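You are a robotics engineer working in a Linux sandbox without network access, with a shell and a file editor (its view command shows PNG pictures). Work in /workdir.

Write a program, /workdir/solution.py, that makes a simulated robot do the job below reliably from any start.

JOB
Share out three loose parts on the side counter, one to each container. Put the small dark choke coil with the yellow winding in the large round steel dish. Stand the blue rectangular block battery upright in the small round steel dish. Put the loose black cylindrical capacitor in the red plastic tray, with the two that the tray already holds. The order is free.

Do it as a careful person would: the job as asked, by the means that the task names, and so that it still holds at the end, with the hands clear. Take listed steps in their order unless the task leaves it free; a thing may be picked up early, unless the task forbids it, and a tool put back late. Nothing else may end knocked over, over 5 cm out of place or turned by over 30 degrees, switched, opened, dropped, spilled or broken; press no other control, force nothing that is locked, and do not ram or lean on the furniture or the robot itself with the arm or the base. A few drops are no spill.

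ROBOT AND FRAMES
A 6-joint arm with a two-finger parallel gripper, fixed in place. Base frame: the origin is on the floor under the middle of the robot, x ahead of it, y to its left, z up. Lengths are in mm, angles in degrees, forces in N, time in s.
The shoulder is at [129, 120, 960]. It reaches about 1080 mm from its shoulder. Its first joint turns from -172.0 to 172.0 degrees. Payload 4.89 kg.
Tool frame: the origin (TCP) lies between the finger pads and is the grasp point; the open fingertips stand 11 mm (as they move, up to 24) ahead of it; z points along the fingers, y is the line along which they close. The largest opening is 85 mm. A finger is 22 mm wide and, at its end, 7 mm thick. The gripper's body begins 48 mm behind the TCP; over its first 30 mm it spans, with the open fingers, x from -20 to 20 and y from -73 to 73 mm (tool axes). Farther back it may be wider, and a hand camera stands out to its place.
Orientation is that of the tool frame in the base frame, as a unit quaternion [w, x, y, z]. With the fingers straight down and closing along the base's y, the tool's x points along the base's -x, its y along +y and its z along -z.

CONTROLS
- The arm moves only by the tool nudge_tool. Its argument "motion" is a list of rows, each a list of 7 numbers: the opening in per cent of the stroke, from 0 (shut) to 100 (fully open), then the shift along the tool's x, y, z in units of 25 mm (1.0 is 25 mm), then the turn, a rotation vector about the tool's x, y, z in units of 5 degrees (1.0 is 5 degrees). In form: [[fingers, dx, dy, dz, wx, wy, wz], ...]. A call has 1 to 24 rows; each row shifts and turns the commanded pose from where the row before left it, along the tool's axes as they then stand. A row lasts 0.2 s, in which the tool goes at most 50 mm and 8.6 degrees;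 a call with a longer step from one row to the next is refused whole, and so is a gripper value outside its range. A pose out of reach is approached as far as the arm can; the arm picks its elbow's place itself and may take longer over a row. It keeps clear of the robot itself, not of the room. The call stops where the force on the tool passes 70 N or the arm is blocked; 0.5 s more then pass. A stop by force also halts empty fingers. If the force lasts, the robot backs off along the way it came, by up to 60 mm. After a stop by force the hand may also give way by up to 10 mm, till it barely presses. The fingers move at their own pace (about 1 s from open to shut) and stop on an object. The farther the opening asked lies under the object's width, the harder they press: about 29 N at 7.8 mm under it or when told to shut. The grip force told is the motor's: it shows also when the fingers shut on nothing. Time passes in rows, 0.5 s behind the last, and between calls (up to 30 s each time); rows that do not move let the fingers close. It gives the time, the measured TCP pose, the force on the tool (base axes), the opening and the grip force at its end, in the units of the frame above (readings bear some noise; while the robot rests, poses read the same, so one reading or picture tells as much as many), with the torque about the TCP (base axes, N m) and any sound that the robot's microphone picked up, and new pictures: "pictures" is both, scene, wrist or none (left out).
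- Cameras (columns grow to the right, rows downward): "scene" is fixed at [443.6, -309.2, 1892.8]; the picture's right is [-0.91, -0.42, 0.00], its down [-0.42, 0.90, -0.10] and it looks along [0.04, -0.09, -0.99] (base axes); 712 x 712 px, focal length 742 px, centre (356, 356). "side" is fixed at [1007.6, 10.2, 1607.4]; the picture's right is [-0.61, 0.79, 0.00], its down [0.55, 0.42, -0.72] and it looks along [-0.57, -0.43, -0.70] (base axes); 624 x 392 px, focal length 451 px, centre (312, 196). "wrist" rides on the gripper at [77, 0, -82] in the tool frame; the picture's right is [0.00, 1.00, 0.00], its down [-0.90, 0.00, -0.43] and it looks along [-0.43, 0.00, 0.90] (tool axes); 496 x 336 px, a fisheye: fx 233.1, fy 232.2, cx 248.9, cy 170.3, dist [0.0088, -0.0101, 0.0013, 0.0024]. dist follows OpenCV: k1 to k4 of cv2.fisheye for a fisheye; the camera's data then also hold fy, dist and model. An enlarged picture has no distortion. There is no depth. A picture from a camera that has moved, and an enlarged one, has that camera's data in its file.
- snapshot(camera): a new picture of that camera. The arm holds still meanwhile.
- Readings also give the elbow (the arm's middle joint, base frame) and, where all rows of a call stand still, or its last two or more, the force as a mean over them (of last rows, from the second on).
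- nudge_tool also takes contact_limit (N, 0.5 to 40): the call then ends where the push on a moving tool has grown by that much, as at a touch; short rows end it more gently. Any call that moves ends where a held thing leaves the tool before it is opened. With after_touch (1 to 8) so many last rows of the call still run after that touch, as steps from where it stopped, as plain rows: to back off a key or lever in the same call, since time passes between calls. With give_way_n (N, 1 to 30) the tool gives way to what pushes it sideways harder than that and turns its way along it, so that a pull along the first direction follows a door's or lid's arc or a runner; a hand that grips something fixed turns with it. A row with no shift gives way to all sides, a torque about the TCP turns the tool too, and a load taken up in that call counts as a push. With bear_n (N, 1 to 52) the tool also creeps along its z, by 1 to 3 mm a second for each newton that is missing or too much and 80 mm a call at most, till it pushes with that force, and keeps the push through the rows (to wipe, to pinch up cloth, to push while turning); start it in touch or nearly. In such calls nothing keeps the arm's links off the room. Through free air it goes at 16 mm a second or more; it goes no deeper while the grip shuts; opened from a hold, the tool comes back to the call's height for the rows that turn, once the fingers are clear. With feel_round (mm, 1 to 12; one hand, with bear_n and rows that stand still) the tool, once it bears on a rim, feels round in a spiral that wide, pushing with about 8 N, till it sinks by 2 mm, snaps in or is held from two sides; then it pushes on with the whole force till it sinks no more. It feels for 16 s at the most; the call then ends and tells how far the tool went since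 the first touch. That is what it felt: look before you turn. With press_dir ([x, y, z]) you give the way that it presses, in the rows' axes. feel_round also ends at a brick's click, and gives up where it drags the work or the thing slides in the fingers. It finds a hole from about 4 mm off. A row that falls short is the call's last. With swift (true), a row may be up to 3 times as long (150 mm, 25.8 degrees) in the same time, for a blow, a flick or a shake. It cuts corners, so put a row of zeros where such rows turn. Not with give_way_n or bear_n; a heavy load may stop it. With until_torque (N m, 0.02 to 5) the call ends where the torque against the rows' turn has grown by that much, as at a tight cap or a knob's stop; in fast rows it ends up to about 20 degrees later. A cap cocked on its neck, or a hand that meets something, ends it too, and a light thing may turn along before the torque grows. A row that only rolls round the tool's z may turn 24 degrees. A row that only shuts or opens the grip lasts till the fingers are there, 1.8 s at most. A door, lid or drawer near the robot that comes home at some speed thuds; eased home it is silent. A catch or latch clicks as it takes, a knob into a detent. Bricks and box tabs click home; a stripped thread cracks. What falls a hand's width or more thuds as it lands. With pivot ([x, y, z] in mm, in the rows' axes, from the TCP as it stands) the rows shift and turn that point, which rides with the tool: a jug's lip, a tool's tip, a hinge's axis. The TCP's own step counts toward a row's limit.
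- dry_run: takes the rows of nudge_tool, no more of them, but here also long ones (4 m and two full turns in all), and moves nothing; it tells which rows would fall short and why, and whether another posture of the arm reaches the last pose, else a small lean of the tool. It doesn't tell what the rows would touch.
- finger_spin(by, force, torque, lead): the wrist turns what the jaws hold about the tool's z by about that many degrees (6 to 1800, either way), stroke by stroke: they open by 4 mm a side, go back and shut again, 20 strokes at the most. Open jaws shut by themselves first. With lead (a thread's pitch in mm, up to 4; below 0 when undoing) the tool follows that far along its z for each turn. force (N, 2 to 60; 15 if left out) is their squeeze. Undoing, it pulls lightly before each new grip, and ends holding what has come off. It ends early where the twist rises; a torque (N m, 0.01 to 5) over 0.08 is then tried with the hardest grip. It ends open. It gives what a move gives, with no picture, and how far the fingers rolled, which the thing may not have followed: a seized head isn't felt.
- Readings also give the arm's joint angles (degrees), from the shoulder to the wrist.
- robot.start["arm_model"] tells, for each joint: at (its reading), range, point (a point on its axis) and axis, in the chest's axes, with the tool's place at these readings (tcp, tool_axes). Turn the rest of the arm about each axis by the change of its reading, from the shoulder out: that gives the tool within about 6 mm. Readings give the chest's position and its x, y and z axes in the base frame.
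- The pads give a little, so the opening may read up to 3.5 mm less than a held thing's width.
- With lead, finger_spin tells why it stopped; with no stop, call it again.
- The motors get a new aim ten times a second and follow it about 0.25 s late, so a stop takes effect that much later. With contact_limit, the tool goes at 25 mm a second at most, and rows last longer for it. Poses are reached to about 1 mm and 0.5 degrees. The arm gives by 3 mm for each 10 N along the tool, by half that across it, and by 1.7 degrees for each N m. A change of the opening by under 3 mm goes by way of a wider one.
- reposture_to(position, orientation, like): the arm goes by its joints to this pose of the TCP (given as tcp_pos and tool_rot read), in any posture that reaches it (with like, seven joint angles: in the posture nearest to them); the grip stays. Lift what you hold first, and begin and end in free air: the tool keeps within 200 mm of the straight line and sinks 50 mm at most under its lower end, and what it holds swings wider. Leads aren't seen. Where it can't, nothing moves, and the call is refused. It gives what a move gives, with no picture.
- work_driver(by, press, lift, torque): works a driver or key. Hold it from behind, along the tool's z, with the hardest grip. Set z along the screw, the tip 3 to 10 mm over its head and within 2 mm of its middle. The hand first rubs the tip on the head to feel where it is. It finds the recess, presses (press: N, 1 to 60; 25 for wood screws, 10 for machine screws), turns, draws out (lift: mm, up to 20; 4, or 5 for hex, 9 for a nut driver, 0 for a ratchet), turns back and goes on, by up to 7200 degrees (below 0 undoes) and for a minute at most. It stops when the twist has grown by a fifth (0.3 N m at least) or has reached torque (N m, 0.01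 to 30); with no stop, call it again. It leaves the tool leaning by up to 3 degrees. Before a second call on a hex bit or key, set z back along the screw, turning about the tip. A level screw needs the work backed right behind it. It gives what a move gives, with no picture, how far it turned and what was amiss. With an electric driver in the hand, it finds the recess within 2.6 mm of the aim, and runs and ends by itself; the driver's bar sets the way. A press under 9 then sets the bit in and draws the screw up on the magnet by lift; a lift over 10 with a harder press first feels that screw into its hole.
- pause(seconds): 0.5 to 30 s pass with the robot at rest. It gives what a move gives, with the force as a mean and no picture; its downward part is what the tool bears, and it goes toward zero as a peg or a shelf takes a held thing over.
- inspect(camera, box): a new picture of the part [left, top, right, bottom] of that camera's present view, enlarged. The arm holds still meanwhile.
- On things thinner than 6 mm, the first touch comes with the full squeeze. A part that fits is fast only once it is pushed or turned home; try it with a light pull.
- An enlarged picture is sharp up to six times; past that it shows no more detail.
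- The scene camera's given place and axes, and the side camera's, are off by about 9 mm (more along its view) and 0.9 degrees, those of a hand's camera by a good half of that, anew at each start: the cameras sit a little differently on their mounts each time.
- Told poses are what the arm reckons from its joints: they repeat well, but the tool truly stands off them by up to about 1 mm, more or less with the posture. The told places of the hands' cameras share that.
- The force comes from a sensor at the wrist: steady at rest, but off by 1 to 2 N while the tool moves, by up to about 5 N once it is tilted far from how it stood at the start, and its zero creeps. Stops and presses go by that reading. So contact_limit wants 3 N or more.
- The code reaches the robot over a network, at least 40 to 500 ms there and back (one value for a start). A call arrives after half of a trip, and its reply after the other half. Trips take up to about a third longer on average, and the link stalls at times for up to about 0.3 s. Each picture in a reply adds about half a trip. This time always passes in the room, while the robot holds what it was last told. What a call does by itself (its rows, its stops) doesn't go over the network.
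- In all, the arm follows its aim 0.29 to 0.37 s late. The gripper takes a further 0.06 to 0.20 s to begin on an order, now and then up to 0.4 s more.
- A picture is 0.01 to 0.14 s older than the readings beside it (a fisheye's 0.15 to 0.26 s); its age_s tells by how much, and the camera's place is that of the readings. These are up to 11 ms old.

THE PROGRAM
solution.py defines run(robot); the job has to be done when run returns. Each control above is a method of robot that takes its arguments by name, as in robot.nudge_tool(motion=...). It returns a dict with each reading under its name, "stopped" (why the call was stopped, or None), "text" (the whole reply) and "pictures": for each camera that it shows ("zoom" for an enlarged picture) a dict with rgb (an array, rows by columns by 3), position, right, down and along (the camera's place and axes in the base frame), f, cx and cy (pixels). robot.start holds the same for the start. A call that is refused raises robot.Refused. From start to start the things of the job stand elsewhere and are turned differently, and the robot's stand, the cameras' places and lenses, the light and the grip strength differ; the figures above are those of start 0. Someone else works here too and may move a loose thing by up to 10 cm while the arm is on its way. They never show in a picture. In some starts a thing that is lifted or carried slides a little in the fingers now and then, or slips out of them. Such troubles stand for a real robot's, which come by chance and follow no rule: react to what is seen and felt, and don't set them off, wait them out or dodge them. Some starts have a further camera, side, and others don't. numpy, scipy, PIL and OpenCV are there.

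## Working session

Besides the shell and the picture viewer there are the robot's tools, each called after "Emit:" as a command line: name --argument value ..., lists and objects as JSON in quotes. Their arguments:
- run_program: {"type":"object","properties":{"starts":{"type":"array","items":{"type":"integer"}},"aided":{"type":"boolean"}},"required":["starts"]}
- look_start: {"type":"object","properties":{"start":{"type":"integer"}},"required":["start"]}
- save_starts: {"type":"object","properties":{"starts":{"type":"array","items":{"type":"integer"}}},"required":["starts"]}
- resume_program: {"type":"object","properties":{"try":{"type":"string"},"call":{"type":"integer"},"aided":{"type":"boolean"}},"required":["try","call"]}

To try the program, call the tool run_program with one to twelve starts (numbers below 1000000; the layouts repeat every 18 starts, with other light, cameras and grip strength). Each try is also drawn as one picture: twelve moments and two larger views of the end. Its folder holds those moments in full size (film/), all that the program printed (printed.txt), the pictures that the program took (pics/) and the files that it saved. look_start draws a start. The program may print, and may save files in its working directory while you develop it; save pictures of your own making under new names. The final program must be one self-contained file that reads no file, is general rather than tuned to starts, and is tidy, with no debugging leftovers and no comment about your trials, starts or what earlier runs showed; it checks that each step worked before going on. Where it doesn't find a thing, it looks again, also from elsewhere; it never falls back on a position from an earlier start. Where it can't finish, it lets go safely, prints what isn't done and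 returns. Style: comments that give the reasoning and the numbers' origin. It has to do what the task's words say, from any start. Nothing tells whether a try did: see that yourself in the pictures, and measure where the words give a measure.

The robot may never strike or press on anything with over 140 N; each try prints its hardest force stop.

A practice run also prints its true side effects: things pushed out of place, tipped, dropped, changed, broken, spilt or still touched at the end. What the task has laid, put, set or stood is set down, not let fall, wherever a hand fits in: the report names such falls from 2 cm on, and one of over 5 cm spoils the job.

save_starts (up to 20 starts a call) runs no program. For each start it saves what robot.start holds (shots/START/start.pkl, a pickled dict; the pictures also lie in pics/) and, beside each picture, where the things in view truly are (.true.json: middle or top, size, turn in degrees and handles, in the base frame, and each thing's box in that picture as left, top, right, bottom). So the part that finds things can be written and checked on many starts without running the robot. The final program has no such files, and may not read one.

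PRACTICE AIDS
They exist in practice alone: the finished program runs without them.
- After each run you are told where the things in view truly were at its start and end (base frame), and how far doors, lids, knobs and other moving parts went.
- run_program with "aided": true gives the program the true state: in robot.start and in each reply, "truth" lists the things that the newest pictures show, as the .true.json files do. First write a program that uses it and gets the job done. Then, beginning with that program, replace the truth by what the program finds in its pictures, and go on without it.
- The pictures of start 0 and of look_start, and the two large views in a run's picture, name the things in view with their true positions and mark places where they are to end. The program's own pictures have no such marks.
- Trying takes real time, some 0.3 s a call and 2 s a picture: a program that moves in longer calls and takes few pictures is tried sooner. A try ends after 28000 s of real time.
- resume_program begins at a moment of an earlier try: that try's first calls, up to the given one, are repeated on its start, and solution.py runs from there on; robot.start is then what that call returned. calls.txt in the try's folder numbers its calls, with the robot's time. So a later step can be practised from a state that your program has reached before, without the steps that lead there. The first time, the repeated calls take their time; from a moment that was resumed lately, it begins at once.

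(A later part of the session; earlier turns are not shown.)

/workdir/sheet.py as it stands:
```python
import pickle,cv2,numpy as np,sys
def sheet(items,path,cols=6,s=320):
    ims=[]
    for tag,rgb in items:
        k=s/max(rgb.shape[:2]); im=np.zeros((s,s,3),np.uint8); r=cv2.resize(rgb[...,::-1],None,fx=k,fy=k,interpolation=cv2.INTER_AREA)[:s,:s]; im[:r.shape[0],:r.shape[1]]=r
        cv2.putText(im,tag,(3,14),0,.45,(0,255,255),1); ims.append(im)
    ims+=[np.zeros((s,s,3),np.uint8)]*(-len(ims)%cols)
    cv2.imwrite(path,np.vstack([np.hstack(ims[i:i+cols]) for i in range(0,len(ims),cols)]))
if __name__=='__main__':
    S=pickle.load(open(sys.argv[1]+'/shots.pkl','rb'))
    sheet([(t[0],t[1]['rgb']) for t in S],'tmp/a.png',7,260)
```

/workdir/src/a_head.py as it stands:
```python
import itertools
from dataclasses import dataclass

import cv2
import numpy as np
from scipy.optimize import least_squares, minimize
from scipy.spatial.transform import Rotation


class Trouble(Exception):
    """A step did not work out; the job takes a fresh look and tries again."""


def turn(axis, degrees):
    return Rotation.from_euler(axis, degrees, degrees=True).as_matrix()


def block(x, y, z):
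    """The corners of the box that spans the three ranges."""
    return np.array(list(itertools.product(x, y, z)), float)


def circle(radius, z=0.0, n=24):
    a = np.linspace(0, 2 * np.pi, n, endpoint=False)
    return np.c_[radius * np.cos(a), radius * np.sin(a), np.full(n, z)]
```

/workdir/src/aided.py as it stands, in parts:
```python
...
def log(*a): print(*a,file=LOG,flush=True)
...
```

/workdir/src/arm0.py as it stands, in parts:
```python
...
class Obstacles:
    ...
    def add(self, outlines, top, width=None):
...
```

View /workdir/tmp/a.png

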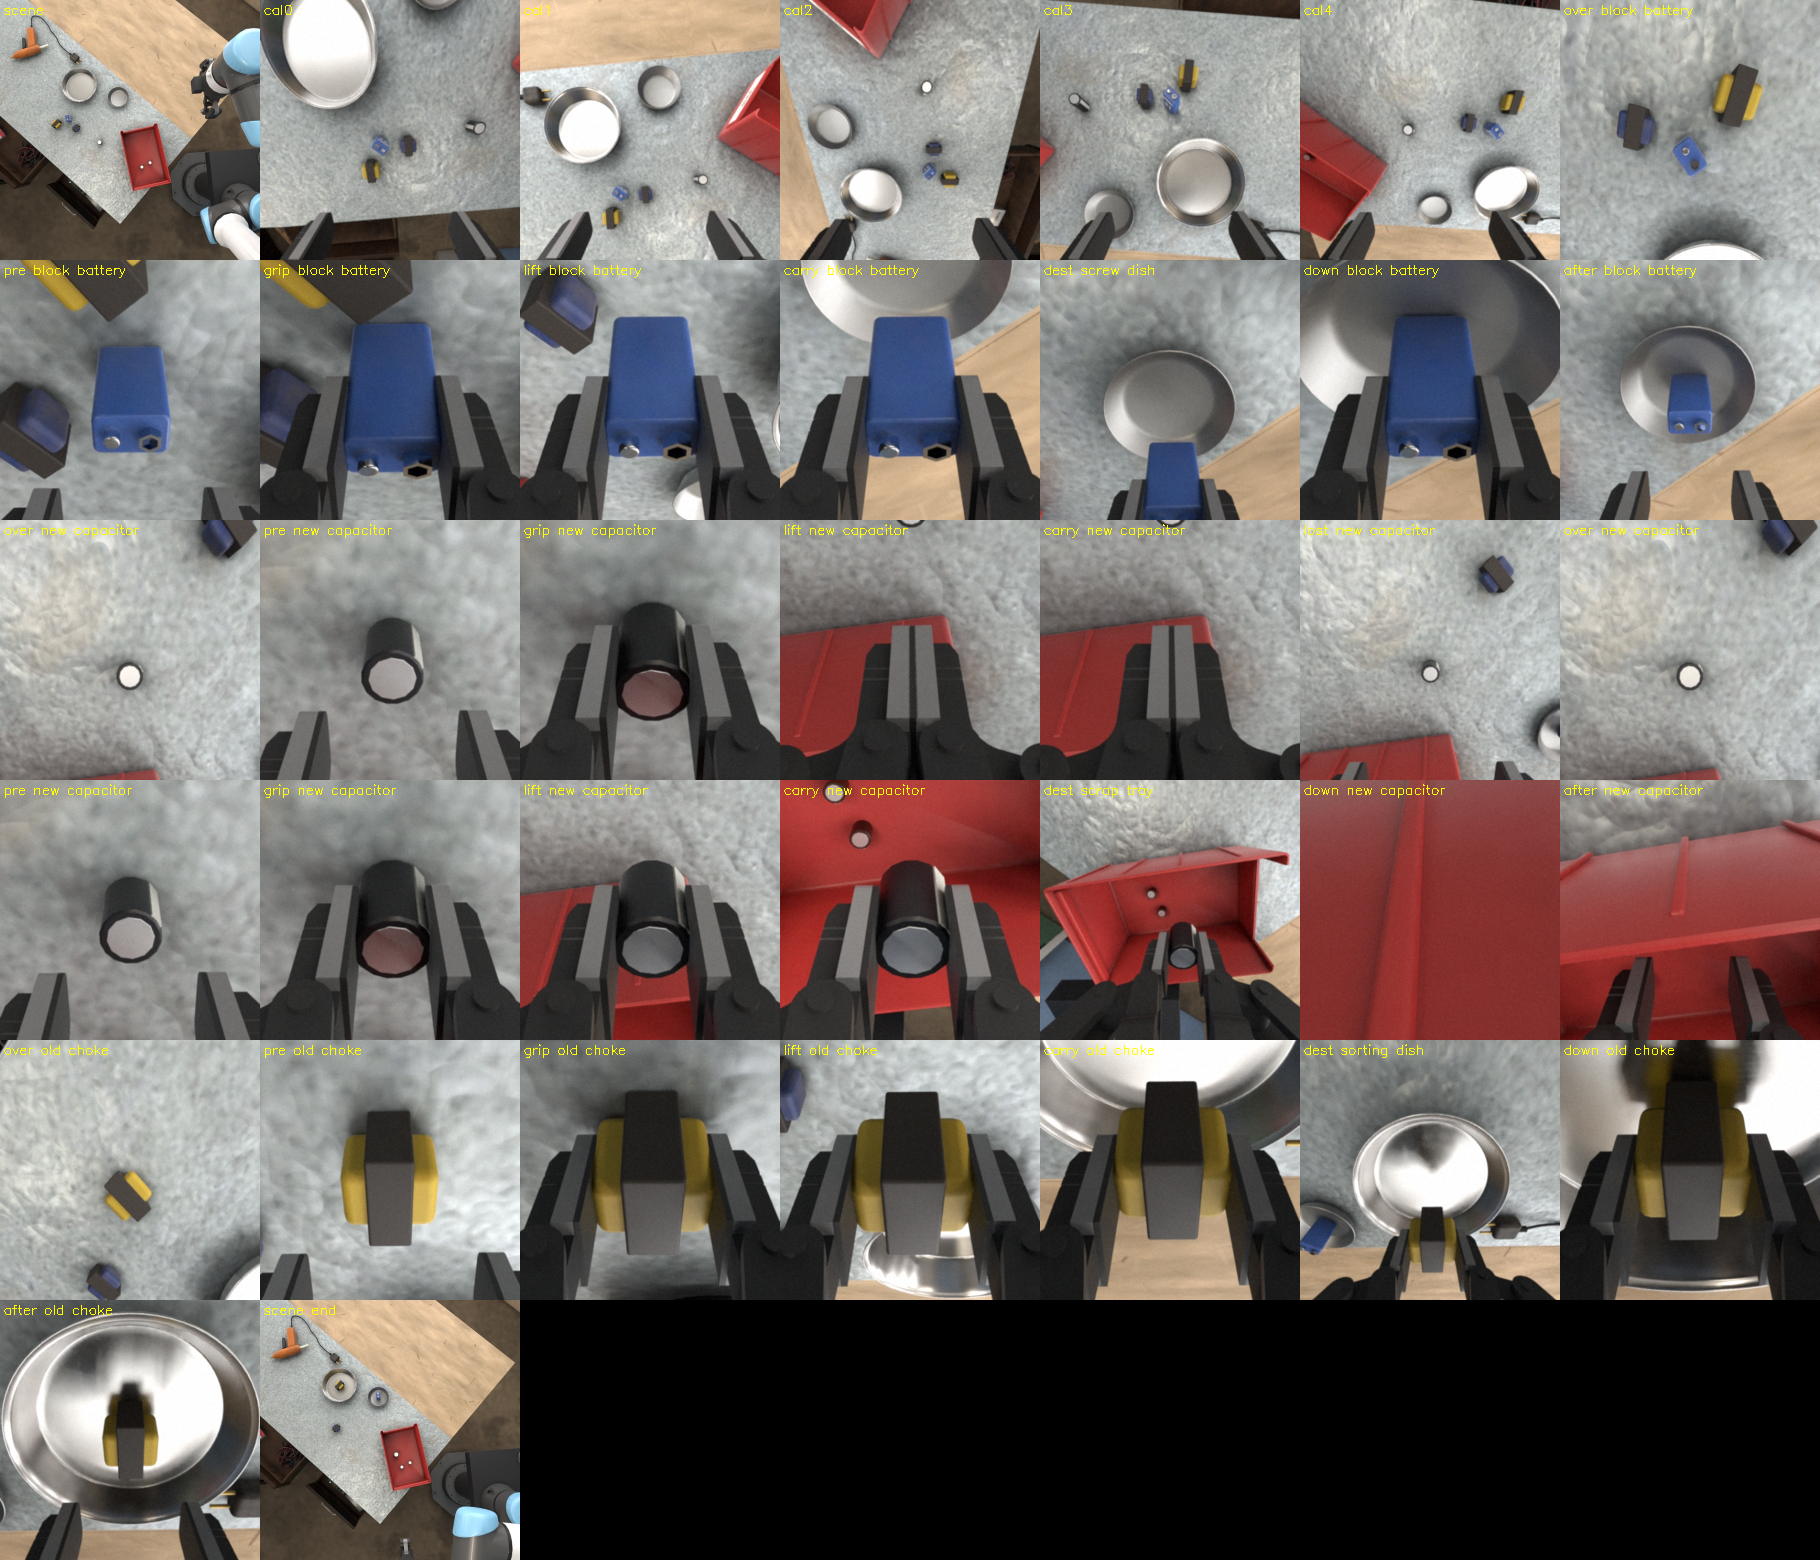

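```bash
cd /workdir; cat > src/b_view.py <<'EOF'

class View:
    """A pinhole picture with its camera. `seen` marks pixels that the robot does not hide."""

    def __init__(self, rgb, seen, eye, axes, focal, middle, grey=(150, 155, 155)):
        self.rgb, self.seen, self.eye, self.axes = rgb, seen, eye, axes
        self.focal, self.middle = focal, np.asarray(middle, float)
        # The counter is the only large neutral surface, so it gives white balance and exposure.
        pixels = rgb[::3, ::3][seen[::3, ::3]].astype(float)
        neutral = pixels[(pixels.min(1) > 70) & (pixels.max(1) < 1.25 * pixels.min(1))]
        self.grey = np.median(neutral, 0) if len(neutral) > 0.1 * seen[::3, ::3].size else np.array(grey)

    @classmethod
    def of(cls, picture):
        rgb = np.ascontiguousarray(picture['rgb'])
        axes = np.c_[picture['right'], picture['down'], picture['along']]
        return cls(rgb, np.ones(rgb.shape[:2], bool), np.array(picture['position'], float), axes,
                   picture['f'], (picture['cx'] - 0.5, picture['cy'] - 0.5))

    def remounted(self, error):
        """This view with its mount's error (mm and degrees, camera axes) taken into account."""
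        view = copy.copy(self)
        view.eye = self.eye + self.axes @ error[:3]
        view.axes = self.axes @ cv2.Rodrigues(np.radians(error[3:]))[0]
        return view

    def project(self, points):
        local = (points - self.eye) @ self.axes
        return local[..., :2] / np.maximum(local[..., 2:], 1.0) * self.focal + self.middle

    def lift(self, pixels, z):
        """Where the rays through the pixels meet the level z."""
        flat = (np.asarray(pixels, float) - self.middle) / self.focal
        rays = np.concatenate([flat, np.ones_like(flat[..., :1])], -1) @ self.axes.T
        return self.eye + rays * (z - self.eye[2]) / rays[..., 2:]

    def fill(self, canvas, points, value):
        """Paints the outline of the convex body with these corners (to 1/16 pixel)."""
        outline = cv2.convexHull(np.round(16 * self.project(points)).clip(-3e5, 3e5).astype(np.int32))
        cv2.fillConvexPoly(canvas, outline, value, shift=4)

    def mask(self, bodies):
        canvas = np.zeros(self.seen.shape, np.uint8)
        for points in bodies:
            self.fill(canvas, points, 1)
        return canvas > 0

    def plan(self, centre, half, scale):
        """The square round `centre` seen straight down from the same eye, at `scale` mm a pixel.

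        Columns run along the base's x and rows against its y; things keep their parallax.
        """
        n = int(2 * half / scale) + 1
        axes = np.diag([1.0, -1.0, -1.0])
        local = axes @ (centre - self.eye)
        focal, middle = local[2] / scale, (n - 1) / 2 - local[:2] / scale
        lens = lambda f, c: np.array([[f, 0, c[0]], [0, f, c[1]], [0, 0, 1]])
        warp = lens(self.focal, self.middle) @ self.axes.T @ axes @ np.linalg.inv(lens(focal, middle))
        shrink = scale * self.focal / np.linalg.norm(local)
        source = cv2.GaussianBlur(self.rgb, (0, 0), 0.4 * shrink) if shrink > 1.5 else self.rgb
        rgb, seen = (cv2.warpPerspective(image, warp, (n, n), flags=cv2.INTER_LINEAR | cv2.WARP_INVERSE_MAP)
                     for image in (source, self.seen.astype(np.uint8) * 255))
        ahead = warp[2, 0] * np.arange(n) + warp[2, 1] * np.arange(n)[:, None] + warp[2, 2] > 0
        return View(rgb, (seen == 255) & ahead, self.eye, axes, focal, middle, self.grey)

    def logs(self):
        """Log brightness of red, green and blue over the counter's; the 6 calms dark grain."""
        return np.log((self.rgb + 6.0) / (self.grey + 6.0)).astype(np.float32).transpose(2, 0, 1)

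EOF
cat > src/c_cal.py <<'EOF'

def match_texture(first, second, reach):
    """Pixel pairs at which two plans of the same square show the same speckles."""
    grains, usable = [], []
    for plan in (first, second):
        logs = plan.logs()
        level = logs.mean(0)
        grains.append(cv2.GaussianBlur(level, (0, 0), 1) - cv2.GaussianBlur(level, (0, 0), 5))
        # Only the counter is flat: leave out whatever is dark or coloured.
        usable.append(plan.seen & (logs.min(0) > -0.6))
    w, pairs = 20, []
    for v, u in itertools.product(range(w + reach, len(level) - w - reach, 24), repeat=2):
        tile = np.s_[v - w:v + w, u - w:u + w]
        if not (usable[0][tile].all() and usable[1][tile].all()):
            continue
        around = grains[1][v - w - reach:v + w + reach, u - w - reach:u + w + reach]
        score = cv2.matchTemplate(around, grains[0][tile], cv2.TM_CCOEFF_NORMED)
        _, peak, _, (a, b) = cv2.minMaxLoc(score)
        if peak > 0.45 and 0 < a < 2 * reach and 0 < b < 2 * reach:
            # A parabola through the peak and its neighbours gives the fraction of a pixel.
            low, high = score[[b, b - 1], [a - 1, a]], score[[b, b + 1], [a + 1, a]]
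            shift = np.array([a, b]) - reach + (low - high) / (2 * (low + high - 2 * peak) - 1e-9)
            pairs.append([(u, v), (u, v) + shift])
    return np.array(pairs, float).reshape(-1, 2, 2)


def calibrate(hand_views, scene_view, centre):
    """Mount errors of the hand and scene cameras, the counter's height, and the misfit in mm.

    All views show the counter's speckles. The arm's poses are good to 1 mm, so the mount errors
    and the height are those that make the views agree on where each speckle lies.
    """
    def corrected(x):
        return [view.remounted(x[:6]) for view in hand_views] + [scene_view.remounted(x[6:12])]

    def misfit(x):
        views = corrected(x)
        errors = []
        for i, j, first, second in matches:
            points = views[i].lift(first, x[12])
            depth = (points - views[j].eye) @ views[j].axes[:, 2:]
            errors.append(((views[j].project(points) - second) * depth / views[j].focal).ravel())
        return np.concatenate(errors + [x[:12] / spread])

    # A weak pull toward the told mounts: several times their stated errors.
    spread = np.repeat([20.0, 2.0, 40.0, 4.0], 3)
    x = np.r_[np.zeros(12), centre[2]]
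    for reach in (48, 6):
        views, matches = corrected(x), []
        plans = [view.plan(np.r_[centre[:2], x[12]], 220 + reach, 1.0) for view in views]
        for i, j in itertools.combinations(range(len(views)), 2):
            pairs = match_texture(plans[i], plans[j], reach)
            if len(pairs):
                matches.append((i, j, views[i].project(plans[i].lift(pairs[:, 0], x[12])),
                                views[j].project(plans[j].lift(pairs[:, 1], x[12]))))
        for loss in ('soft_l1', 'cauchy'):
            x = least_squares(misfit, x, loss=loss, f_scale=0.6, x_scale=np.r_[spread, 20]).x
    return x, np.median(abs(misfit(x))), [len(m[2]) for m in matches]

EOF
sed -i 's/^import itertools/import copy\nimport itertools/' src/a_head.py
cat > dev.py <<'EOF'
import pickle,glob,time,sys,os,numpy as np
np.set_printoptions(suppress=True,linewidth=200,precision=2)
def load(*names):
    g={'__name__':'__main__'}
    src=''.join(open(f'/workdir/src/{n}.py').read() for n in names)
    open('/workdir/tmp/joined.py','w').write(src)
    exec(compile(src,'/workdir/tmp/joined.py','exec'),g); return g
EOF
cat > t3.py <<'EOF'
from dev import *
globals().update(load('a_head','b_view','c_cal'))
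cal={}
for f in sorted(glob.glob('runs/00[56]*/shots.pkl')):
    S=pickle.load(open(f,'rb')); T={t['name']:np.array(t.get('centre',t.get('top'))) for t in S[0][2][::-1]}
    c=np.mean([T[n] for n in('block battery','old choke','new capacitor','screw dish')],0); c[2]=790
    t=time.time(); x,m,n=calibrate([View.of(s[1]) for s in S[1:6]],View.of(S[0][1]),c); cal[f]=x
    print(f[5:16],x,round(m,2),n,round(time.time()-t,1))
pickle.dump(cal,open('tmp/cal.pkl','wb'))
EOF
python3 t3.py
```

```text
005_start0/ [  1.31   4.75  -5.69   0.46   0.46  -0.5    1.09   0.62  -4.65   0.62  -0.57  -0.15 788.94] 0.1 [108, 114, 120, 110, 95, 132, 108, 130, 121, 116, 142, 137, 110, 106, 136] 3.9
005_start1/ [  2.77  -1.28   2.41   0.59  -0.42  -0.54  -2.68  -0.36  17.11   0.58  -0.11  -0.43 789.48] 0.13 [113, 127, 132, 127, 130, 134, 105, 140, 127, 127, 161, 129, 125, 138, 137] 4.3
005_start13 [ -2.76   0.36  -3.81   0.16  -0.45  -0.06 -10.35  -5.66 -10.06   0.48   0.41  -0.29 789.86] 0.18 [110, 113, 125, 107, 107, 122, 113, 125, 111, 113, 144, 136, 114, 103, 128] 3.7
006_start20 [  2.89   5.48   2.13   0.06   0.27   0.37   1.61   1.62 -24.35   0.13   0.95  -0.24 789.97] 0.11 [101, 102, 110, 104, 111, 133, 106, 129, 135, 106, 149, 152, 109, 129, 150] 4.3
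006_start21 [  4.84  -5.64   0.78   0.06  -0.15  -0.04   1.11   8.26 -11.84  -0.74  -1.     0.34 789.99] 0.16 [96, 89, 97, 88, 76, 130, 110, 137, 140, 92, 131, 136, 99, 87, 128] 3.8
006_start22 [  2.07   2.56  -6.53  -0.06   0.42  -0.41  -2.69  -3.33 -13.32   0.02  -0.34   0.75 789.68] 0.12 [90, 94, 113, 94, 99, 98, 88, 96, 106, 95, 114, 128, 95, 105, 120] 3.5
006_start23 [  0.04   0.05   5.52  -0.01   0.16   0.09  12.57   7.72 -11.22   0.32  -0.17  -0.39 789.45] 0.12 [99, 109, 116, 99, 111, 139, 115, 135, 149, 128, 148, 161, 115, 130, 155] 3.4
006_start25 [ -0.32  -2.17   8.16  -0.12   0.09   0.46   4.39   4.2   -4.52   0.02  -0.38  -0.45 790.35] 0.16 [100, 108, 117, 94, 98, 118, 88, 114, 111, 106, 142, 140, 93, 104, 125] 3.8
006_start27 [ -1.43   3.09   3.63  -0.5   -0.12   0.26   4.51  -5.47  -7.49   0.37   0.48  -0.04 790.5 ] 0.17 [99, 103, 105, 93, 103, 135, 99, 134, 137, 106, 145, 156, 98, 109, 159] 4.0
006_start28 [  0.04  -0.23   0.64   0.2   -0.13  -0.37  -4.02  11.42  -4.81  -0.62   0.02   0.99 788.96] 0.26 [114, 111, 125, 110, 118, 149, 119, 151, 160, 114, 157, 164, 118, 123, 163] 3.9
006_start29 [ -0.5    3.67   4.94   0.31  -0.11  -0.23  -7.68  -1.7   -1.98  -0.03   0.36  -0.03 790.08] 0.15 [118, 119, 135, 122, 137, 157, 136, 158, 171, 139, 173, 171, 140, 150, 177] 4.4
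006_start30 [ -0.71   5.25  -2.54   0.07   0.1    0.31  -1.05  12.16  -2.46   0.36  -0.14  -0.93 789.75] 0.16 [113, 117, 133, 107, 109, 132, 122, 126, 109, 126, 141, 121, 114, 125, 104] 3.8
006_start32 [ -7.28  -1.42  -0.2    0.03   0.54  -0.19   5.17  -4.82 -11.08   0.09   0.27  -0.12 789.86] 0.13 [111, 114, 132, 115, 115, 119, 99, 120, 119, 105, 141, 126, 110, 121, 141] 3.8
```

```bash
cd /workdir; cat > t4.py <<'EOF'
from dev import *
globals().update(load('a_head','b_view','c_cal'))
from sheet import sheet
cal=pickle.load(open('tmp/cal.pkl','rb'))
M={'block battery':{'blue':[block((-13,13),(-8.5,8.5),(-24,21))]},
'old choke':{'core':[block((-20,20),(-7,7),(-16,16))],'wind':[block((-13,13),(7,17),(-11,11)),block((-13,13),(-7,-17),(-11,11))]},
'new capacitor':{'body':[np.vstack([circle(10.5,-15),circle(10.5,15)])],'top':[circle(8,15)]}}
items=[]; st={}
for f in list(cal)[::2]:
    S=pickle.load(open(f,'rb')); x=cal[f]
    for tag,pic,truth,pose,gap in S:
        if not tag.startswith(('pre','over','scene')): continue
        v=View.of(pic).remounted(x[6:12] if tag.startswith('scene') else x[:6])
        for t in truth:
            n=t['name']
            if n not in M or (n=='old choke' and t['size'][0]<38): continue
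            if not tag.startswith('scene') and n not in tag: continue
            c=np.array(t['centre']); p=v.plan(c,45,.25); L=p.logs(); R=turn('z',t['yaw'])
            ms={k:p.mask([b@R.T+c for b in B]) for k,B in M[n].items()}
            allm=np.any(list(ms.values()),0).astype(np.uint8)
            if 'core' in ms:
                both=ms['core']&ms['wind']; ms['core']&=~both; ms['wind']&=~both
            if 'top' in ms: ms['body']&=~ms['top']
            ms['out']=(cv2.dilate(allm,np.ones((21,21)))>0)&~(cv2.dilate(allm,np.ones((9,9)))>0)
            for k,m in ms.items():
                m=cv2.erode(m.astype(np.uint8),np.ones((5,5)))>0
                if m.sum()>30: 
                    a=np.array([L.max(0),L[0]-L[1],L[2]-L[1]])[:,m]; st.setdefault((n,k,tag[:3]),[]).append(np.percentile(a,[10,50,90],axis=1).T)
            if tag.startswith('pre') and len(items)<12:
                im=p.rgb.copy()
                for B in M[n].values():
                    for b in B: cv2.polylines(im,[cv2.convexHull(p.project(b@R.T+c).round().astype(np.int32))],True,(255,0,0))
                items.append((tag,im[40:-40,40:-40]))
sheet(items,'tmp/a.png',6,280)
print('max(p10,p50,p90; max of p50,p90) | R-G | B-G')
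for k in sorted(st):
    a=np.array(st[k]); print(k,np.median(a,0).ravel(),'max lum med',a[:,0,1].max().round(2),'min lum p10',a[:,0,0].min().round(2))
EOF
python3 t4.py
```

```text
max(p10,p50,p90; max of p50,p90) | R-G | B-G
('block battery', 'blue', 'ove') [-0.43 -0.1   0.01 -0.23 -0.18  0.01  0.05  0.41  0.45] max lum med -0.05 min lum p10 -0.54
('block battery', 'blue', 'pre') [-0.77 -0.51  0.01 -0.3  -0.17 -0.03  0.13  0.39  0.48] max lum med -0.11 min lum p10 -0.84
('block battery', 'blue', 'sce') [-0.37 -0.1   0.14 -0.19 -0.12 -0.02  0.08  0.3   0.41] max lum med 0.16 min lum p10 -0.75
('block battery', 'out', 'ove') [-0.38 -0.16 -0.03 -0.02 -0.01  0.01 -0.01  0.01  0.02] max lum med -0.09 min lum p10 -0.47
('block battery', 'out', 'pre') [-0.38 -0.03  0.1  -0.02  0.    0.01 -0.01  0.01  0.02] max lum med 0.01 min lum p10 -0.42
('block battery', 'out', 'sce') [-0.25 -0.07  0.1  -0.03 -0.01  0.01 -0.    0.02  0.09] max lum med 0.06 min lum p10 -0.35
('new capacitor', 'body', 'ove') [-1.18 -0.85 -0.18 -0.01  0.04  0.05 -0.01  0.01  0.03] max lum med -0.54 min lum p10 -1.28
('new capacitor', 'body', 'pre') [-1.17 -0.95 -0.21 -0.03  0.01  0.03 -0.01  0.01  0.05] max lum med -0.07 min lum p10 -1.43
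('new capacitor', 'body', 'sce') [-1.22 -0.86 -0.11  0.    0.08  0.42 -0.04 -0.    0.02] max lum med -0.5 min lum p10 -1.46
('new capacitor', 'out', 'ove') [-0.4  -0.22 -0.08 -0.01  0.    0.02 -0.02 -0.    0.01] max lum med -0.17 min lum p10 -0.76
('new capacitor', 'out', 'pre') [-0.44 -0.12  0.04 -0.02 -0.    0.02 -0.01  0.    0.02] max lum med -0.04 min lum p10 -0.47
('new capacitor', 'out', 'sce') [-0.36 -0.18 -0.06 -0.    0.01  0.42 -0.02 -0.01  0.01] max lum med -0.04 min lum p10 -0.76
('new capacitor', 'top', 'ove') [ 0.28  0.34  0.35  0.03  0.04  0.05 -0.01 -0.01  0.  ] max lum med 0.37 min lum p10 -0.06
('new capacitor', 'top', 'pre') [0.21 0.26 0.34 0.02 0.03 0.03 0.   0.01 0.02] max lum med 0.48 min lum p10 -0.31
('new capacitor', 'top', 'sce') [0.23 0.37 0.4  0.03 0.03 0.04 0.01 0.01 0.01] max lum med 0.49 min lum p10 -0.27
('old choke', 'core', 'ove') [-0.83 -0.79 -0.77  0.08  0.1   0.12 -0.05 -0.04 -0.02] max lum med -0.74 min lum p10 -0.87
('old choke', 'core', 'pre') [-1.49 -0.92 -0.72  0.06  0.09  0.12 -0.09 -0.03 -0.01] max lum med -0.75 min lum p10 -3.18
('old choke', 'core', 'sce') [-1.44 -0.78 -0.71  0.02  0.08  0.12 -0.24 -0.04 -0.01] max lum med -0.72 min lum p10 -2.13
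('old choke', 'out', 'ove') [-0.38 -0.19 -0.03 -0.01  0.    0.02 -0.02 -0.    0.01] max lum med -0.08 min lum p10 -0.51
('old choke', 'out', 'pre') [-0.64 -0.08  0.09 -0.01  0.    0.01 -0.03  0.    0.01] max lum med 0.0 min lum p10 -3.18
('old choke', 'out', 'sce') [-0.38 -0.11  0.01 -0.01  0.01  0.03 -0.08 -0.01  0.01] max lum med -0.04 min lum p10 -0.57
('old choke', 'wind', 'ove') [-0.26  0.1   0.25  0.12  0.19  0.21 -0.87 -0.8  -0.3 ] max lum med 0.16 min lum p10 -0.41
('old choke', 'wind', 'pre') [-0.61 -0.03  0.2   0.08  0.19  0.21 -0.92 -0.75 -0.06] max lum med 0.14 min lum p10 -1.41
('old choke', 'wind', 'sce') [-0.67  0.03  0.22  0.08  0.16  0.19 -0.79 -0.56 -0.22] max lum med 0.1 min lum p10 -1.02
```

View /workdir/tmp/a.png

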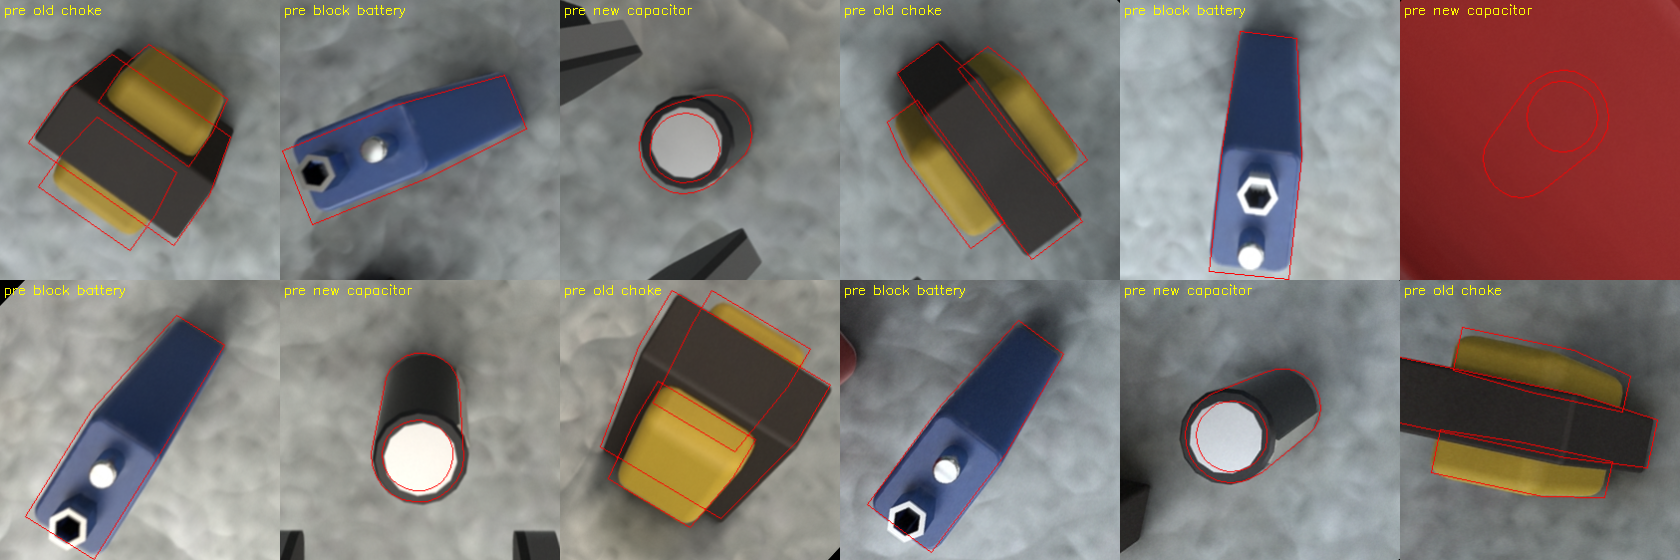

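```bash
cd /workdir; cat > src/d_find.py <<'EOF'

@dataclass(frozen=True, eq=False)
class Kind:
    """A thing's shape: convex pieces with their colours, round its middle, z up as it stands."""
    name: str
    pieces: list        # (colour, corners); the first colour is the one it is sought by
    rests: list         # the ways in which it can rest, each good for half a turn of yaw
    scale: float = 0.5  # mm a pixel at which it is matched

    @property
    def corners(self):
        return np.vstack([corners for _, corners in self.pieces])


def can(name, radius, height, rests):
    """A black capacitor; its bare metal top takes up three quarters of its width."""
    body = np.vstack([circle(radius, -height / 2), circle(radius, height / 2)])
    return Kind(name, [('dark', body), ('pale', circle(0.76 * radius, height / 2))], rests)


UP = np.eye(3)
CHOKE = Kind('choke', [('yellow', block((-12.5, 12.5), (7, 16.5), (-10, 10))),
                       ('yellow', block((-12.5, 12.5), (-7, -16.5), (-10, 10))),
                       ('dark', block((-20, 20), (-7, 7), (-16, 16)))],
             [UP, turn('y', 90), turn('x', 90)])
BATTERY = Kind('battery', [('blue', block((-13, 13), (-8.5, 8.5), (-24, 21))),
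                           ('pale', np.vstack([circle(3, z) + (6.3, 0, 0) for z in (21, 24)])),
                           ('pale', np.vstack([circle(3, z) - (6.3, 0, 0) for z in (21, 24)]))],
               [UP, turn('x', 90), turn('x', -90), turn('y', 90), turn('y', -90)])
CAPACITOR = can('capacitor', 10.5, 30, [UP, turn('x', 90), turn('x', -90)])
OLD_CAPACITOR = can('old capacitor', 7.7, 18, [UP])
# The tray is a storage bin: two long walls and a back of full height, and a low front.
TRAY = Kind('tray', [('red', block((-74, -70), (-114, 117), (-62.5, 62.5))),
                     ('red', block((70, 74), (-114, 117), (-62.5, 62.5))),
                     ('red', block((-74, 74), (113, 117), (-62.5, 62.5))),
                     ('red', block((-74, 74), (-114, -110), (-62.5, 6))),
                     ('red', block((-74, 74), (-114, 117), (-62.5, -58.5)))],
            [UP, turn('z', 180)], 1.5)


@dataclass(frozen=True)
class Dish:
    name: str
    rim: float          # radius of the rim
    height: float       # of the rim over the counter
    flat: float         # radius of the flat floor
    floor: float        # its height over the counter


SMALL_DISH = Dish('small dish', 45, 18, 32, 4)
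LARGE_DISH = Dish('large dish', 74, 40, 62, 14)


@dataclass
class Thing:
    kind: object
    centre: np.ndarray
    axes: np.ndarray
    match: float = 0.0  # how well the picture bore it out, 0 to 1

    @classmethod
    def resting(cls, kind, rest, floor, x, y, yaw):
        return cls(kind, np.array([x, y, floor - (kind.corners @ rest[2]).min()]), turn('z', yaw) @ rest)

    def place(self, points):
        return points @ self.axes.T + self.centre

    @property
    def corners(self):
        return self.place(self.kind.corners)

    @property
    def upright(self):
        return self.axes[2, 2] > 0.9


def evidence(view, colour):
    """How much each pixel speaks for the colour: 1 for, -1 against, 0 where hidden.

    The limits lie about halfway between the counter and the things, in log brightness: yellow
    lacks 0.8 of blue, the battery has 0.4 more blue than green, the tray 0.4 to 1 more red, and
    cores and capacitors are 0.75 or more darker, where shadows are 0.45. The orange glue gun
    has more red than yellow does and less blue than red does.
    """
    r, g, b = logs = view.logs()
    value = {'yellow': lambda: np.minimum((g - b - 0.42) / 0.15, (0.42 - r + g) / 0.1),
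             'blue': lambda: (b - np.maximum(g, r) - 0.17) / 0.08,
             'red': lambda: np.minimum((r - g - 0.33) / 0.08, (0.3 - g + b) / 0.1),
             'dark': lambda: np.minimum((-0.55 - logs.max(0)) / 0.15, (0.42 - abs(g - b)) / 0.15),
             'pale': lambda: np.minimum(logs.min(0) / 0.3, 0.5)}[colour]()
    return np.clip(value, -1, 1) * view.seen


def paint(view, thing):
    """For each of the thing's colours, the pixels that would show it."""
    colours = list(dict.fromkeys(colour for colour, _ in thing.kind.pieces))
    pieces = [(colour, thing.place(corners)) for colour, corners in thing.kind.pieces]
    canvas = np.zeros(view.seen.shape, np.uint8)
    for colour, corners in sorted(pieces, key=lambda piece: -np.linalg.norm(piece[1].mean(0) - view.eye)):
        view.fill(canvas, corners, 1 + colours.index(colour))
    return {colour: canvas == 1 + i for i, colour in enumerate(colours)}


def surroundings(view, thing, scale):
    """A plan round the thing, with room for a search, and the evidence for its colours."""
    half = 1.35 * np.linalg.norm(thing.kind.corners, axis=1).max() + 20
    plan = view.plan(thing.centre, half, scale)
    return plan, {colour: evidence(plan, colour) for colour, _ in thing.kind.pieces}


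def settle(view, thing):
    """Shifts and turns the thing on its support till it best covers its colours in the view."""
    plan, votes = surroundings(view, thing, thing.kind.scale)
    size = np.linalg.norm(thing.kind.corners[:, :2], axis=1).max()

    def moved(x):
        return Thing(thing.kind, thing.centre + (x[0], x[1], 0), turn('z', np.degrees(x[2] / size)) @ thing.axes)

    def cost(x):
        return -sum(votes[colour][mask].sum() for colour, mask in paint(plan, moved(x)).items())

    step = 4 * thing.kind.scale
    best = minimize(cost, np.zeros(3), method='Nelder-Mead', options=dict(
        initial_simplex=step * np.vstack([np.zeros(3), np.eye(3)]), xatol=step / 20, fatol=np.inf))
    thing = moved(best.x)

    # The match is intersection over union, within 8 pixels of the outline: a larger thing of the
    # same colour fails by what sticks out, a smaller one by what is left bare.
    masks = paint(plan, thing)
    whole = np.any(list(masks.values()), 0)
    masks.pop('pale', None)
    coloured = np.any(list(masks.values()), 0)
    shown = np.any([votes[colour] > 0 for colour in masks], 0)
    near = cv2.dilate(whole.astype(np.uint8), disc(8)) > 0
    common = sum((votes[colour][mask] > 0).sum() for colour, mask in masks.items())
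    if whole.any() and plan.seen[whole].mean() > 0.6:
        thing.match = common / max(((coloured | shown) & near & plan.seen).sum(), 1)
    return thing, -best.fun


def fit(view, kind, spot, floor):
    """The likeliest pose of such a thing near the spot: every rest, every 15 degrees of yaw."""
    scale = 2 * kind.scale
    plan, votes = surroundings(view, Thing.resting(kind, UP, floor, *spot[:2], 0), scale)
    reach = len(plan.seen) // 6
    votes = {colour: np.pad(vote, reach) for colour, vote in votes.items()}
    starts = []
    for rest in kind.rests:
        tries = []
        for yaw in range(0, 180, 15):
            thing = Thing.resting(kind, rest, floor, *spot[:2], yaw)
            score = sum(cv2.matchTemplate(votes[colour], mask.astype(np.float32), cv2.TM_CCORR)
                        for colour, mask in paint(plan, thing).items())
            _, peak, _, (u, v) = cv2.minMaxLoc(score)
            thing.centre += (scale * (u - reach), scale * (reach - v), 0)
            tries.append((peak, thing))
        starts.append(max(tries, key=lambda entry: entry[0]))
    top = max(peak for peak, _ in starts)
    results = [settle(view, thing) for peak, thing in starts if peak >= top - 0.25 * abs(top)]
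    return max(results, key=lambda result: result[1])[0]


def blobs(view, kind, centre, half):
    """Spots within the square where the kind's colour gathers in about the amount it would."""
    scale = 2 * kind.scale
    plan = view.plan(centre, half, scale)
    mask = (evidence(plan, kind.pieces[0][0]) > 0).astype(np.uint8)
    # Closing by 8 pixels joins the two halves of a winding and fills a capacitor's ring.
    mask = cv2.morphologyEx(mask, cv2.MORPH_CLOSE, disc(8))
    mask = cv2.morphologyEx(mask, cv2.MORPH_OPEN, disc(2))
    _, _, stats, middles = cv2.connectedComponentsWithStats(mask)
    share = stats[1:, cv2.CC_STAT_AREA] * scale ** 2 / np.prod(np.ptp(kind.corners, axis=0)[:2])
    return plan.lift(middles[1:][(share > 0.1) & (share < 8)], centre[2])


def find_dish(view, dish, centre, half):
    """Steel has the counter's colour, so a dish is found by its rim: a circle of radial edges."""
    plan = view.plan(centre + (0, 0, dish.height), half + dish.rim + 5, 1.0)
    level = cv2.GaussianBlur(plan.logs().mean(0), (0, 0), 0.8)
    slope = cv2.Sobel(level, cv2.CV_32F, 1, 0) + 1j * cv2.Sobel(level, cv2.CV_32F, 0, 1)
    seen = cv2.erode(plan.seen.astype(np.uint8), disc(3)).astype(np.float32)
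    # Squaring makes light-to-dark and dark-to-light edges alike; weak ones fade out.
    edges = slope ** 2 / (abs(slope) ** 2 + 0.15 ** 2) * seen
    span = np.arange(-dish.rim - 5, dish.rim + 6)
    offset = span + 1j * span[:, None]
    ring = np.exp(-0.5 * (abs(offset) - dish.rim) ** 2)
    ring /= ring.sum()
    radial = ring * np.exp(2j * np.angle(offset))

    def along(image, weights):
        return cv2.matchTemplate(image.astype(np.float32), weights.astype(np.float32), cv2.TM_CCORR)

    score = (along(edges.real, radial.real) + along(edges.imag, radial.imag)) / np.maximum(along(seen, ring), 0.7)
    _, peak, _, corner = cv2.minMaxLoc(score)
    x, y, _ = plan.lift(np.add(corner, dish.rim + 5), centre[2] + dish.height)
    return Thing(dish, np.array([x, y, centre[2]]), UP, peak)

EOF
python3 - <<'EOF'
s=open('/workdir/src/a_head.py').read()
s=s.replace('''def turn(axis, degrees):
    return Rotation.from_euler(axis, degrees, degrees=True).as_matrix()
''','''def turn(axis, degrees):
    return cv2.Rodrigues(np.eye(3)['xyz'.index(axis)] * np.radians(degrees))[0]


def disc(radius):
    return cv2.getStructuringElement(cv2.MORPH_ELLIPSE, (2 * radius + 1, 2 * radius + 1))
''')
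open('/workdir/src/a_head.py','w').write(s)
EOF
cat > t5.py <<'EOF'
from dev import *
globals().update(load('a_head','b_view','c_cal','d_find'))
cal=pickle.load(open('tmp/cal.pkl','rb'))
N={'block battery':BATTERY,'old choke':CHOKE,'new capacitor':CAPACITOR,'scrap tray':TRAY,'screw dish':SMALL_DISH,'sorting dish':LARGE_DISH}
st={}
for f in list(cal):
    S=pickle.load(open(f,'rb')); x=cal[f]
    for tag,pic,truth,pose,gap in S:
        if not tag.startswith(('pre','over','scene','cal2','dest')) or tag=='scene end': continue
        v=View.of(pic).remounted(x[6:12] if tag.startswith('scene') else x[:6])
        for t in truth:
            n=t['name']
            if n not in N or (n=='old choke' and t['size'][0]<38) or (n=='screw dish' and 'top' not in t): continue
            wide=tag.startswith(('scene','cal'))
            if not wide and n not in tag: continue
            c=np.array(t.get('centre',t.get('top'))); k=N[n]; t0=time.time()
            C,half=(np.array([550,-380,790.]),450) if wide else (np.r_[c[:2]+[9,-7],790],200 if k is TRAY else 100)
            if isinstance(k,Dish): F=[find_dish(v,k,C,half)]
            else: F=[fit(v,k,s,790) for s in blobs(v,k,C+[0,0,np.ptp(k.corners[:,2])/2],half)]
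            good=[a for a in F if np.linalg.norm((a.centre-c)[:2])<12]; bad=[a.match for a in F if np.linalg.norm((a.centre-c)[:2])>=12]
            g=max(good,key=lambda a:a.match) if good else None
            e=np.linalg.norm((g.centre-c)[:2]) if g else 99
            dy=abs((np.degrees(np.arctan2(g.axes[1,0],g.axes[0,0]))-t['yaw']+90)%180-90) if g and k in(BATTERY,CHOKE,TRAY) else 0
            if g and not g.upright: print('mode',f[5:16],tag,n,round(g.match,2))
            if not g: print('miss',f[5:16],tag,n)
            else: st.setdefault((k.name,tag[:3]),[]).append((e,dy,g.match,max(bad+[0]),time.time()-t0,len(F)))
print('err med,max | yaw med,max | match min,med | false max | time, n')
for k in sorted(st):
    a=np.array(st[k]); print(k,np.array([np.median(a[:,0]),a[:,0].max(),np.median(a[:,1]),a[:,1].max(),a[:,2].min(),np.median(a[:,2]),a[:,3].max(),a[:,4].mean(),a[:,5].mean()]))
EOF
python3 t5.py
```

```text
miss 005_start0/ cal2 new capacitor
miss 005_start0/ cal2 scrap tray
mode 005_start0/ pre block battery block battery 0.8
miss 005_start0/ over new capacitor new capacitor
miss 005_start1/ cal2 new capacitor
mode 005_start1/ pre block battery block battery 0.8
miss 005_start1/ over new capacitor new capacitor
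miss 005_start1/ pre new capacitor new capacitor
miss 005_start1/ over new capacitor new capacitor
mode 005_start13 cal2 old choke 0.82
miss 005_start13 cal2 new capacitor
mode 005_start13 pre block battery block battery 0.79
miss 005_start13 over new capacitor new capacitor
miss 005_start13 pre new capacitor new capacitor
miss 006_start20 scene new capacitor
miss 006_start20 cal2 scrap tray
mode 006_start20 pre block battery block battery 0.78
miss 006_start20 over new capacitor new capacitor
mode 006_start21 scene old choke 0.82
miss 006_start21 scene new capacitor
miss 006_start21 cal2 scrap tray
mode 006_start21 pre block battery block battery 0.83
mode 006_start22 pre block battery block battery 0.83
miss 006_start22 over new capacitor new capacitor
miss 006_start23 scene new capacitor
miss 006_start23 cal2 scrap tray
mode 006_start23 pre block battery block battery 0.81
miss 006_start23 over new capacitor new capacitor
miss 006_start25 cal2 new capacitor
miss 006_start25 pre block battery block battery
miss 006_start25 over new capacitor new capacitor
miss 006_start25 over new capacitor new capacitor
miss 006_start27 scene new capacitor
miss 006_start27 cal2 scrap tray
mode 006_start27 pre block battery block battery 0.78
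miss 006_start28 pre block battery block battery
miss 006_start28 over new capacitor new capacitor
miss 006_start29 cal2 new capacitor
mode 006_start29 pre block battery block battery 0.81
miss 006_start29 over new capacitor new capacitor
mode 006_start30 pre block battery block battery 0.82
miss 006_start30 over new capacitor new capacitor
miss 006_start30 pre new capacitor new capacitor
mode 006_start32 scene old choke 0.81
miss 006_start32 cal2 scrap tray
mode 006_start32 pre block battery block battery 0.83
miss 006_start32 over new capacitor new capacitor
err med,max | yaw med,max | match min,med | false max | time, n
('battery', 'cal') [1.37 2.33 1.5  7.28 0.62 0.81 0.4  0.49 2.  ]
('battery', 'ove') [1.14 2.59 0.47 1.59 0.82 0.89 0.42 0.3  1.46]
('battery', 'pre') [10.29 11.85  0.71  2.32  0.78  0.81  0.    0.29  1.09]
('battery', 'sce') [1.47 2.35 1.19 7.22 0.69 0.82 0.71 0.77 3.15]
('capacitor', 'cal') [1.38 1.85 0.   0.   0.35 0.73 0.77 0.92 8.62]
('capacitor', 'ove') [0.94 1.19 0.   0.   0.8  0.81 0.75 0.23 2.  ]
('capacitor', 'pre') [1.42 2.05 0.   0.   0.73 0.84 0.88 0.35 3.08]
('capacitor', 'sce') [ 1.36  2.37  0.    0.    0.36  0.66  0.79  1.61 13.78]
('choke', 'cal') [1.25 3.   1.24 2.44 0.77 0.82 0.49 0.28 1.46]
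('choke', 'ove') [0.97 1.78 0.4  0.98 0.9  0.92 0.44 0.3  1.87]
('choke', 'pre') [1.36 2.76 0.38 5.11 0.6  0.87 0.   0.25 1.67]
('choke', 'sce') [1.18 2.3  0.36 2.35 0.77 0.85 0.52 0.48 2.62]
('large dish', 'cal') [2.   3.   0.   0.   0.58 0.68 0.   0.25 1.  ]
('large dish', 'des') [1.41 4.47 0.   0.   0.52 0.56 0.   0.03 1.  ]
('large dish', 'sce') [1.41 3.   0.   0.   0.62 0.72 0.   0.27 1.  ]
('small dish', 'cal') [1.41 5.39 0.   0.   0.45 0.82 0.   0.17 1.  ]
('small dish', 'des') [1.41 2.24 0.   0.   0.65 0.69 0.   0.02 1.  ]
('small dish', 'sce') [1.41 3.   0.   0.   0.67 0.76 0.   0.16 1.  ]
('tray', 'cal') [5.06 6.23 0.29 0.77 0.   0.   0.   0.26 2.  ]
('tray', 'des') [1.56 7.59 0.4  1.8  0.67 0.76 0.   0.14 1.  ]
('tray', 'sce') [2.85 7.1  0.08 0.85 0.78 0.96 0.19 0.47 2.92]
```

Emit:
run_program --starts '[1,13,7]'

```text
start 1: the program ran to its end; ended at 227 s after 105 calls; force stops 0; side effects: none; picture: runs/007_start1/film.png
truly, at the start (base frame, mm): old choke middle [620.0, -309.0, 806.0], turned -50.0 degrees; sorting dish middle [745.0, -585.0, 811.0], turned 96.0 degrees; block battery middle [653.0, -270.0, 814.0], turned 155.0 degrees; screw dish top [488.0, -513.0, 794.0], turned 62.0 degrees; new capacitor middle [646.0, -347.0, 805.0], turned 41.0 degrees; scrap tray middle [326.0, -354.0, 852.0], turned -60.0 degrees; burst capacitor middle [342.0, -322.0, 803.0], turned -150.0 degrees; burst capacitor middle [370.0, -350.0, 803.0], turned -150.0 degrees; screw dish middle [488.0, -513.0, 800.0], turned 62.0 degrees
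truly, at the end (base frame, mm): old choke middle [747.0, -584.0, 820.0], turned -45.0 degrees; sorting dish middle [745.0, -585.0, 811.0], turned 96.0 degrees; block battery middle [488.0, -513.0, 818.0], turned 165.0 degrees; screw dish top [488.0, -513.0, 794.0], turned 62.0 degrees; new capacitor middle [646.0, -347.0, 805.0], turned 41.0 degrees; scrap tray middle [326.0, -354.0, 852.0], turned -60.0 degrees
truly, parts that move: glue gun trigger turns from 0 (shut) to 12 (open) degrees: -0 at the start, -0 to -0 on the way, -0 at the end; lead drawer slides from 0 (shut) to 290 (open) mm: 250 at the start, 250 to 250 on the way, 250 at the end
capacitor: it is nowhere to be seen
capacitor: the arm fell short of its aim
battery: the arm fell short of its aim
capacitor: the arm fell short of its aim
battery: the arm fell short of its aim
capacitor: the arm fell short of its aim
battery: the arm fell short of its aim
capacitor: the arm fell short of its aim
battery: the arm fell short of its aim
capacitor: the arm fell short of its aim
battery: the arm fell short of its aim
capacitor: the arm fell short of its aim
battery: the arm fell short of its aim
Not done: the capacitor is not known to be in the tray.
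Not done: the battery is not known to be in the small dish.

start 13: the program ran to its end; ended at 328 s after 156 calls; force stops 0; side effects: none; picture: runs/007_start13/film.png
truly, at the start (base frame, mm): old choke middle [575.0, -414.0, 806.0], turned -53.0 degrees; sorting dish middle [688.0, -487.0, 811.0], turned 135.0 degrees; block battery middle [562.0, -170.0, 814.0], turned 84.0 degrees; screw dish top [456.0, -500.0, 794.0], turned -71.0 degrees; new capacitor middle [369.0, -256.0, 805.0], turned 76.0 degrees; scrap tray middle [272.0, -317.0, 852.0], turned -139.0 degrees
truly, at the end (base frame, mm): old choke middle [691.0, -487.0, 820.0], turned -60.0 degrees; sorting dish middle [688.0, -487.0, 811.0], turned 135.0 degrees; block battery middle [455.0, -498.0, 818.0], turned 90.0 degrees; screw dish top [456.0, -500.0, 794.0], turned -71.0 degrees; new capacitor middle [369.0, -256.0, 805.0], turned 76.0 degrees; scrap tray middle [272.0, -317.0, 852.0], turned -139.0 degrees
truly, parts that move: top counter drawer slides from 0 (shut) to 290 (open) mm: 0 at the start, 0 to 0 on the way, 0 at the end; middle counter drawer slides from 0 (shut) to 290 (open) mm: 0 at the start, 0 to 0 on the way, 0 at the end; glue gun trigger turns from 0 (shut) to 12 (open) degrees: -0 at the start, -0 to -0 on the way, -0 at the end; lead drawer slides from 0 (shut) to 290 (open) mm: 250 at the start, 250 to 250 on the way, 250 at the end
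capacitor: it is nowhere to be seen
choke: it is no longer where it was
capacitor: it is nowhere to be seen
capacitor: it is nowhere to be seen
capacitor: it is nowhere to be seen
capacitor: it is nowhere to be seen
capacitor: it is nowhere to be seen
capacitor: it is nowhere to be seen
Not done: the capacitor is not known to be in the tray.

start 7: the program ran to its end; ended at 243 s after 120 calls; force stops 0; side effects: none; picture: runs/007_start7/film.png
truly, at the start (base frame, mm): old choke middle [812.0, -385.0, 806.0], turned -136.0 degrees; sorting dish middle [700.0, -544.0, 811.0], turned -135.0 degrees; block battery middle [757.0, -402.0, 814.0], turned -85.0 degrees; screw dish top [536.0, -484.0, 794.0], turned 14.0 degrees; new capacitor middle [629.0, -290.0, 805.0], turned 33.0 degrees; scrap tray middle [445.0, -216.0, 852.0], turned 8.0 degrees; burst capacitor middle [457.0, -173.0, 803.0], turned -82.0 degrees; burst capacitor middle [421.0, -189.0, 803.0], turned -82.0 degrees
truly, at the end (base frame, mm): old choke middle [701.0, -545.0, 820.0], turned -135.0 degrees; sorting dish middle [700.0, -544.0, 811.0], turned -135.0 degrees; block battery middle [536.0, -483.0, 818.0], turned -90.0 degrees; screw dish top [536.0, -484.0, 794.0], turned 14.0 degrees; new capacitor middle [423.0, -242.0, 809.0], turned -64.0 degrees; scrap tray middle [445.0, -216.0, 852.0], turned 8.0 degrees; burst capacitor middle [457.0, -173.0, 803.0], turned -82.0 degrees
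truly, parts that move: lead drawer slides from 0 (shut) to 290 (open) mm: 250 at the start, 250 to 250 on the way, 250 at the end; glue gun trigger turns from 0 (shut) to 12 (open) degrees: -0 at the start, -0 to -0 on the way, -0 at the end
capacitor: it is nowhere to be seen
Done: each part was seen in its container.
```

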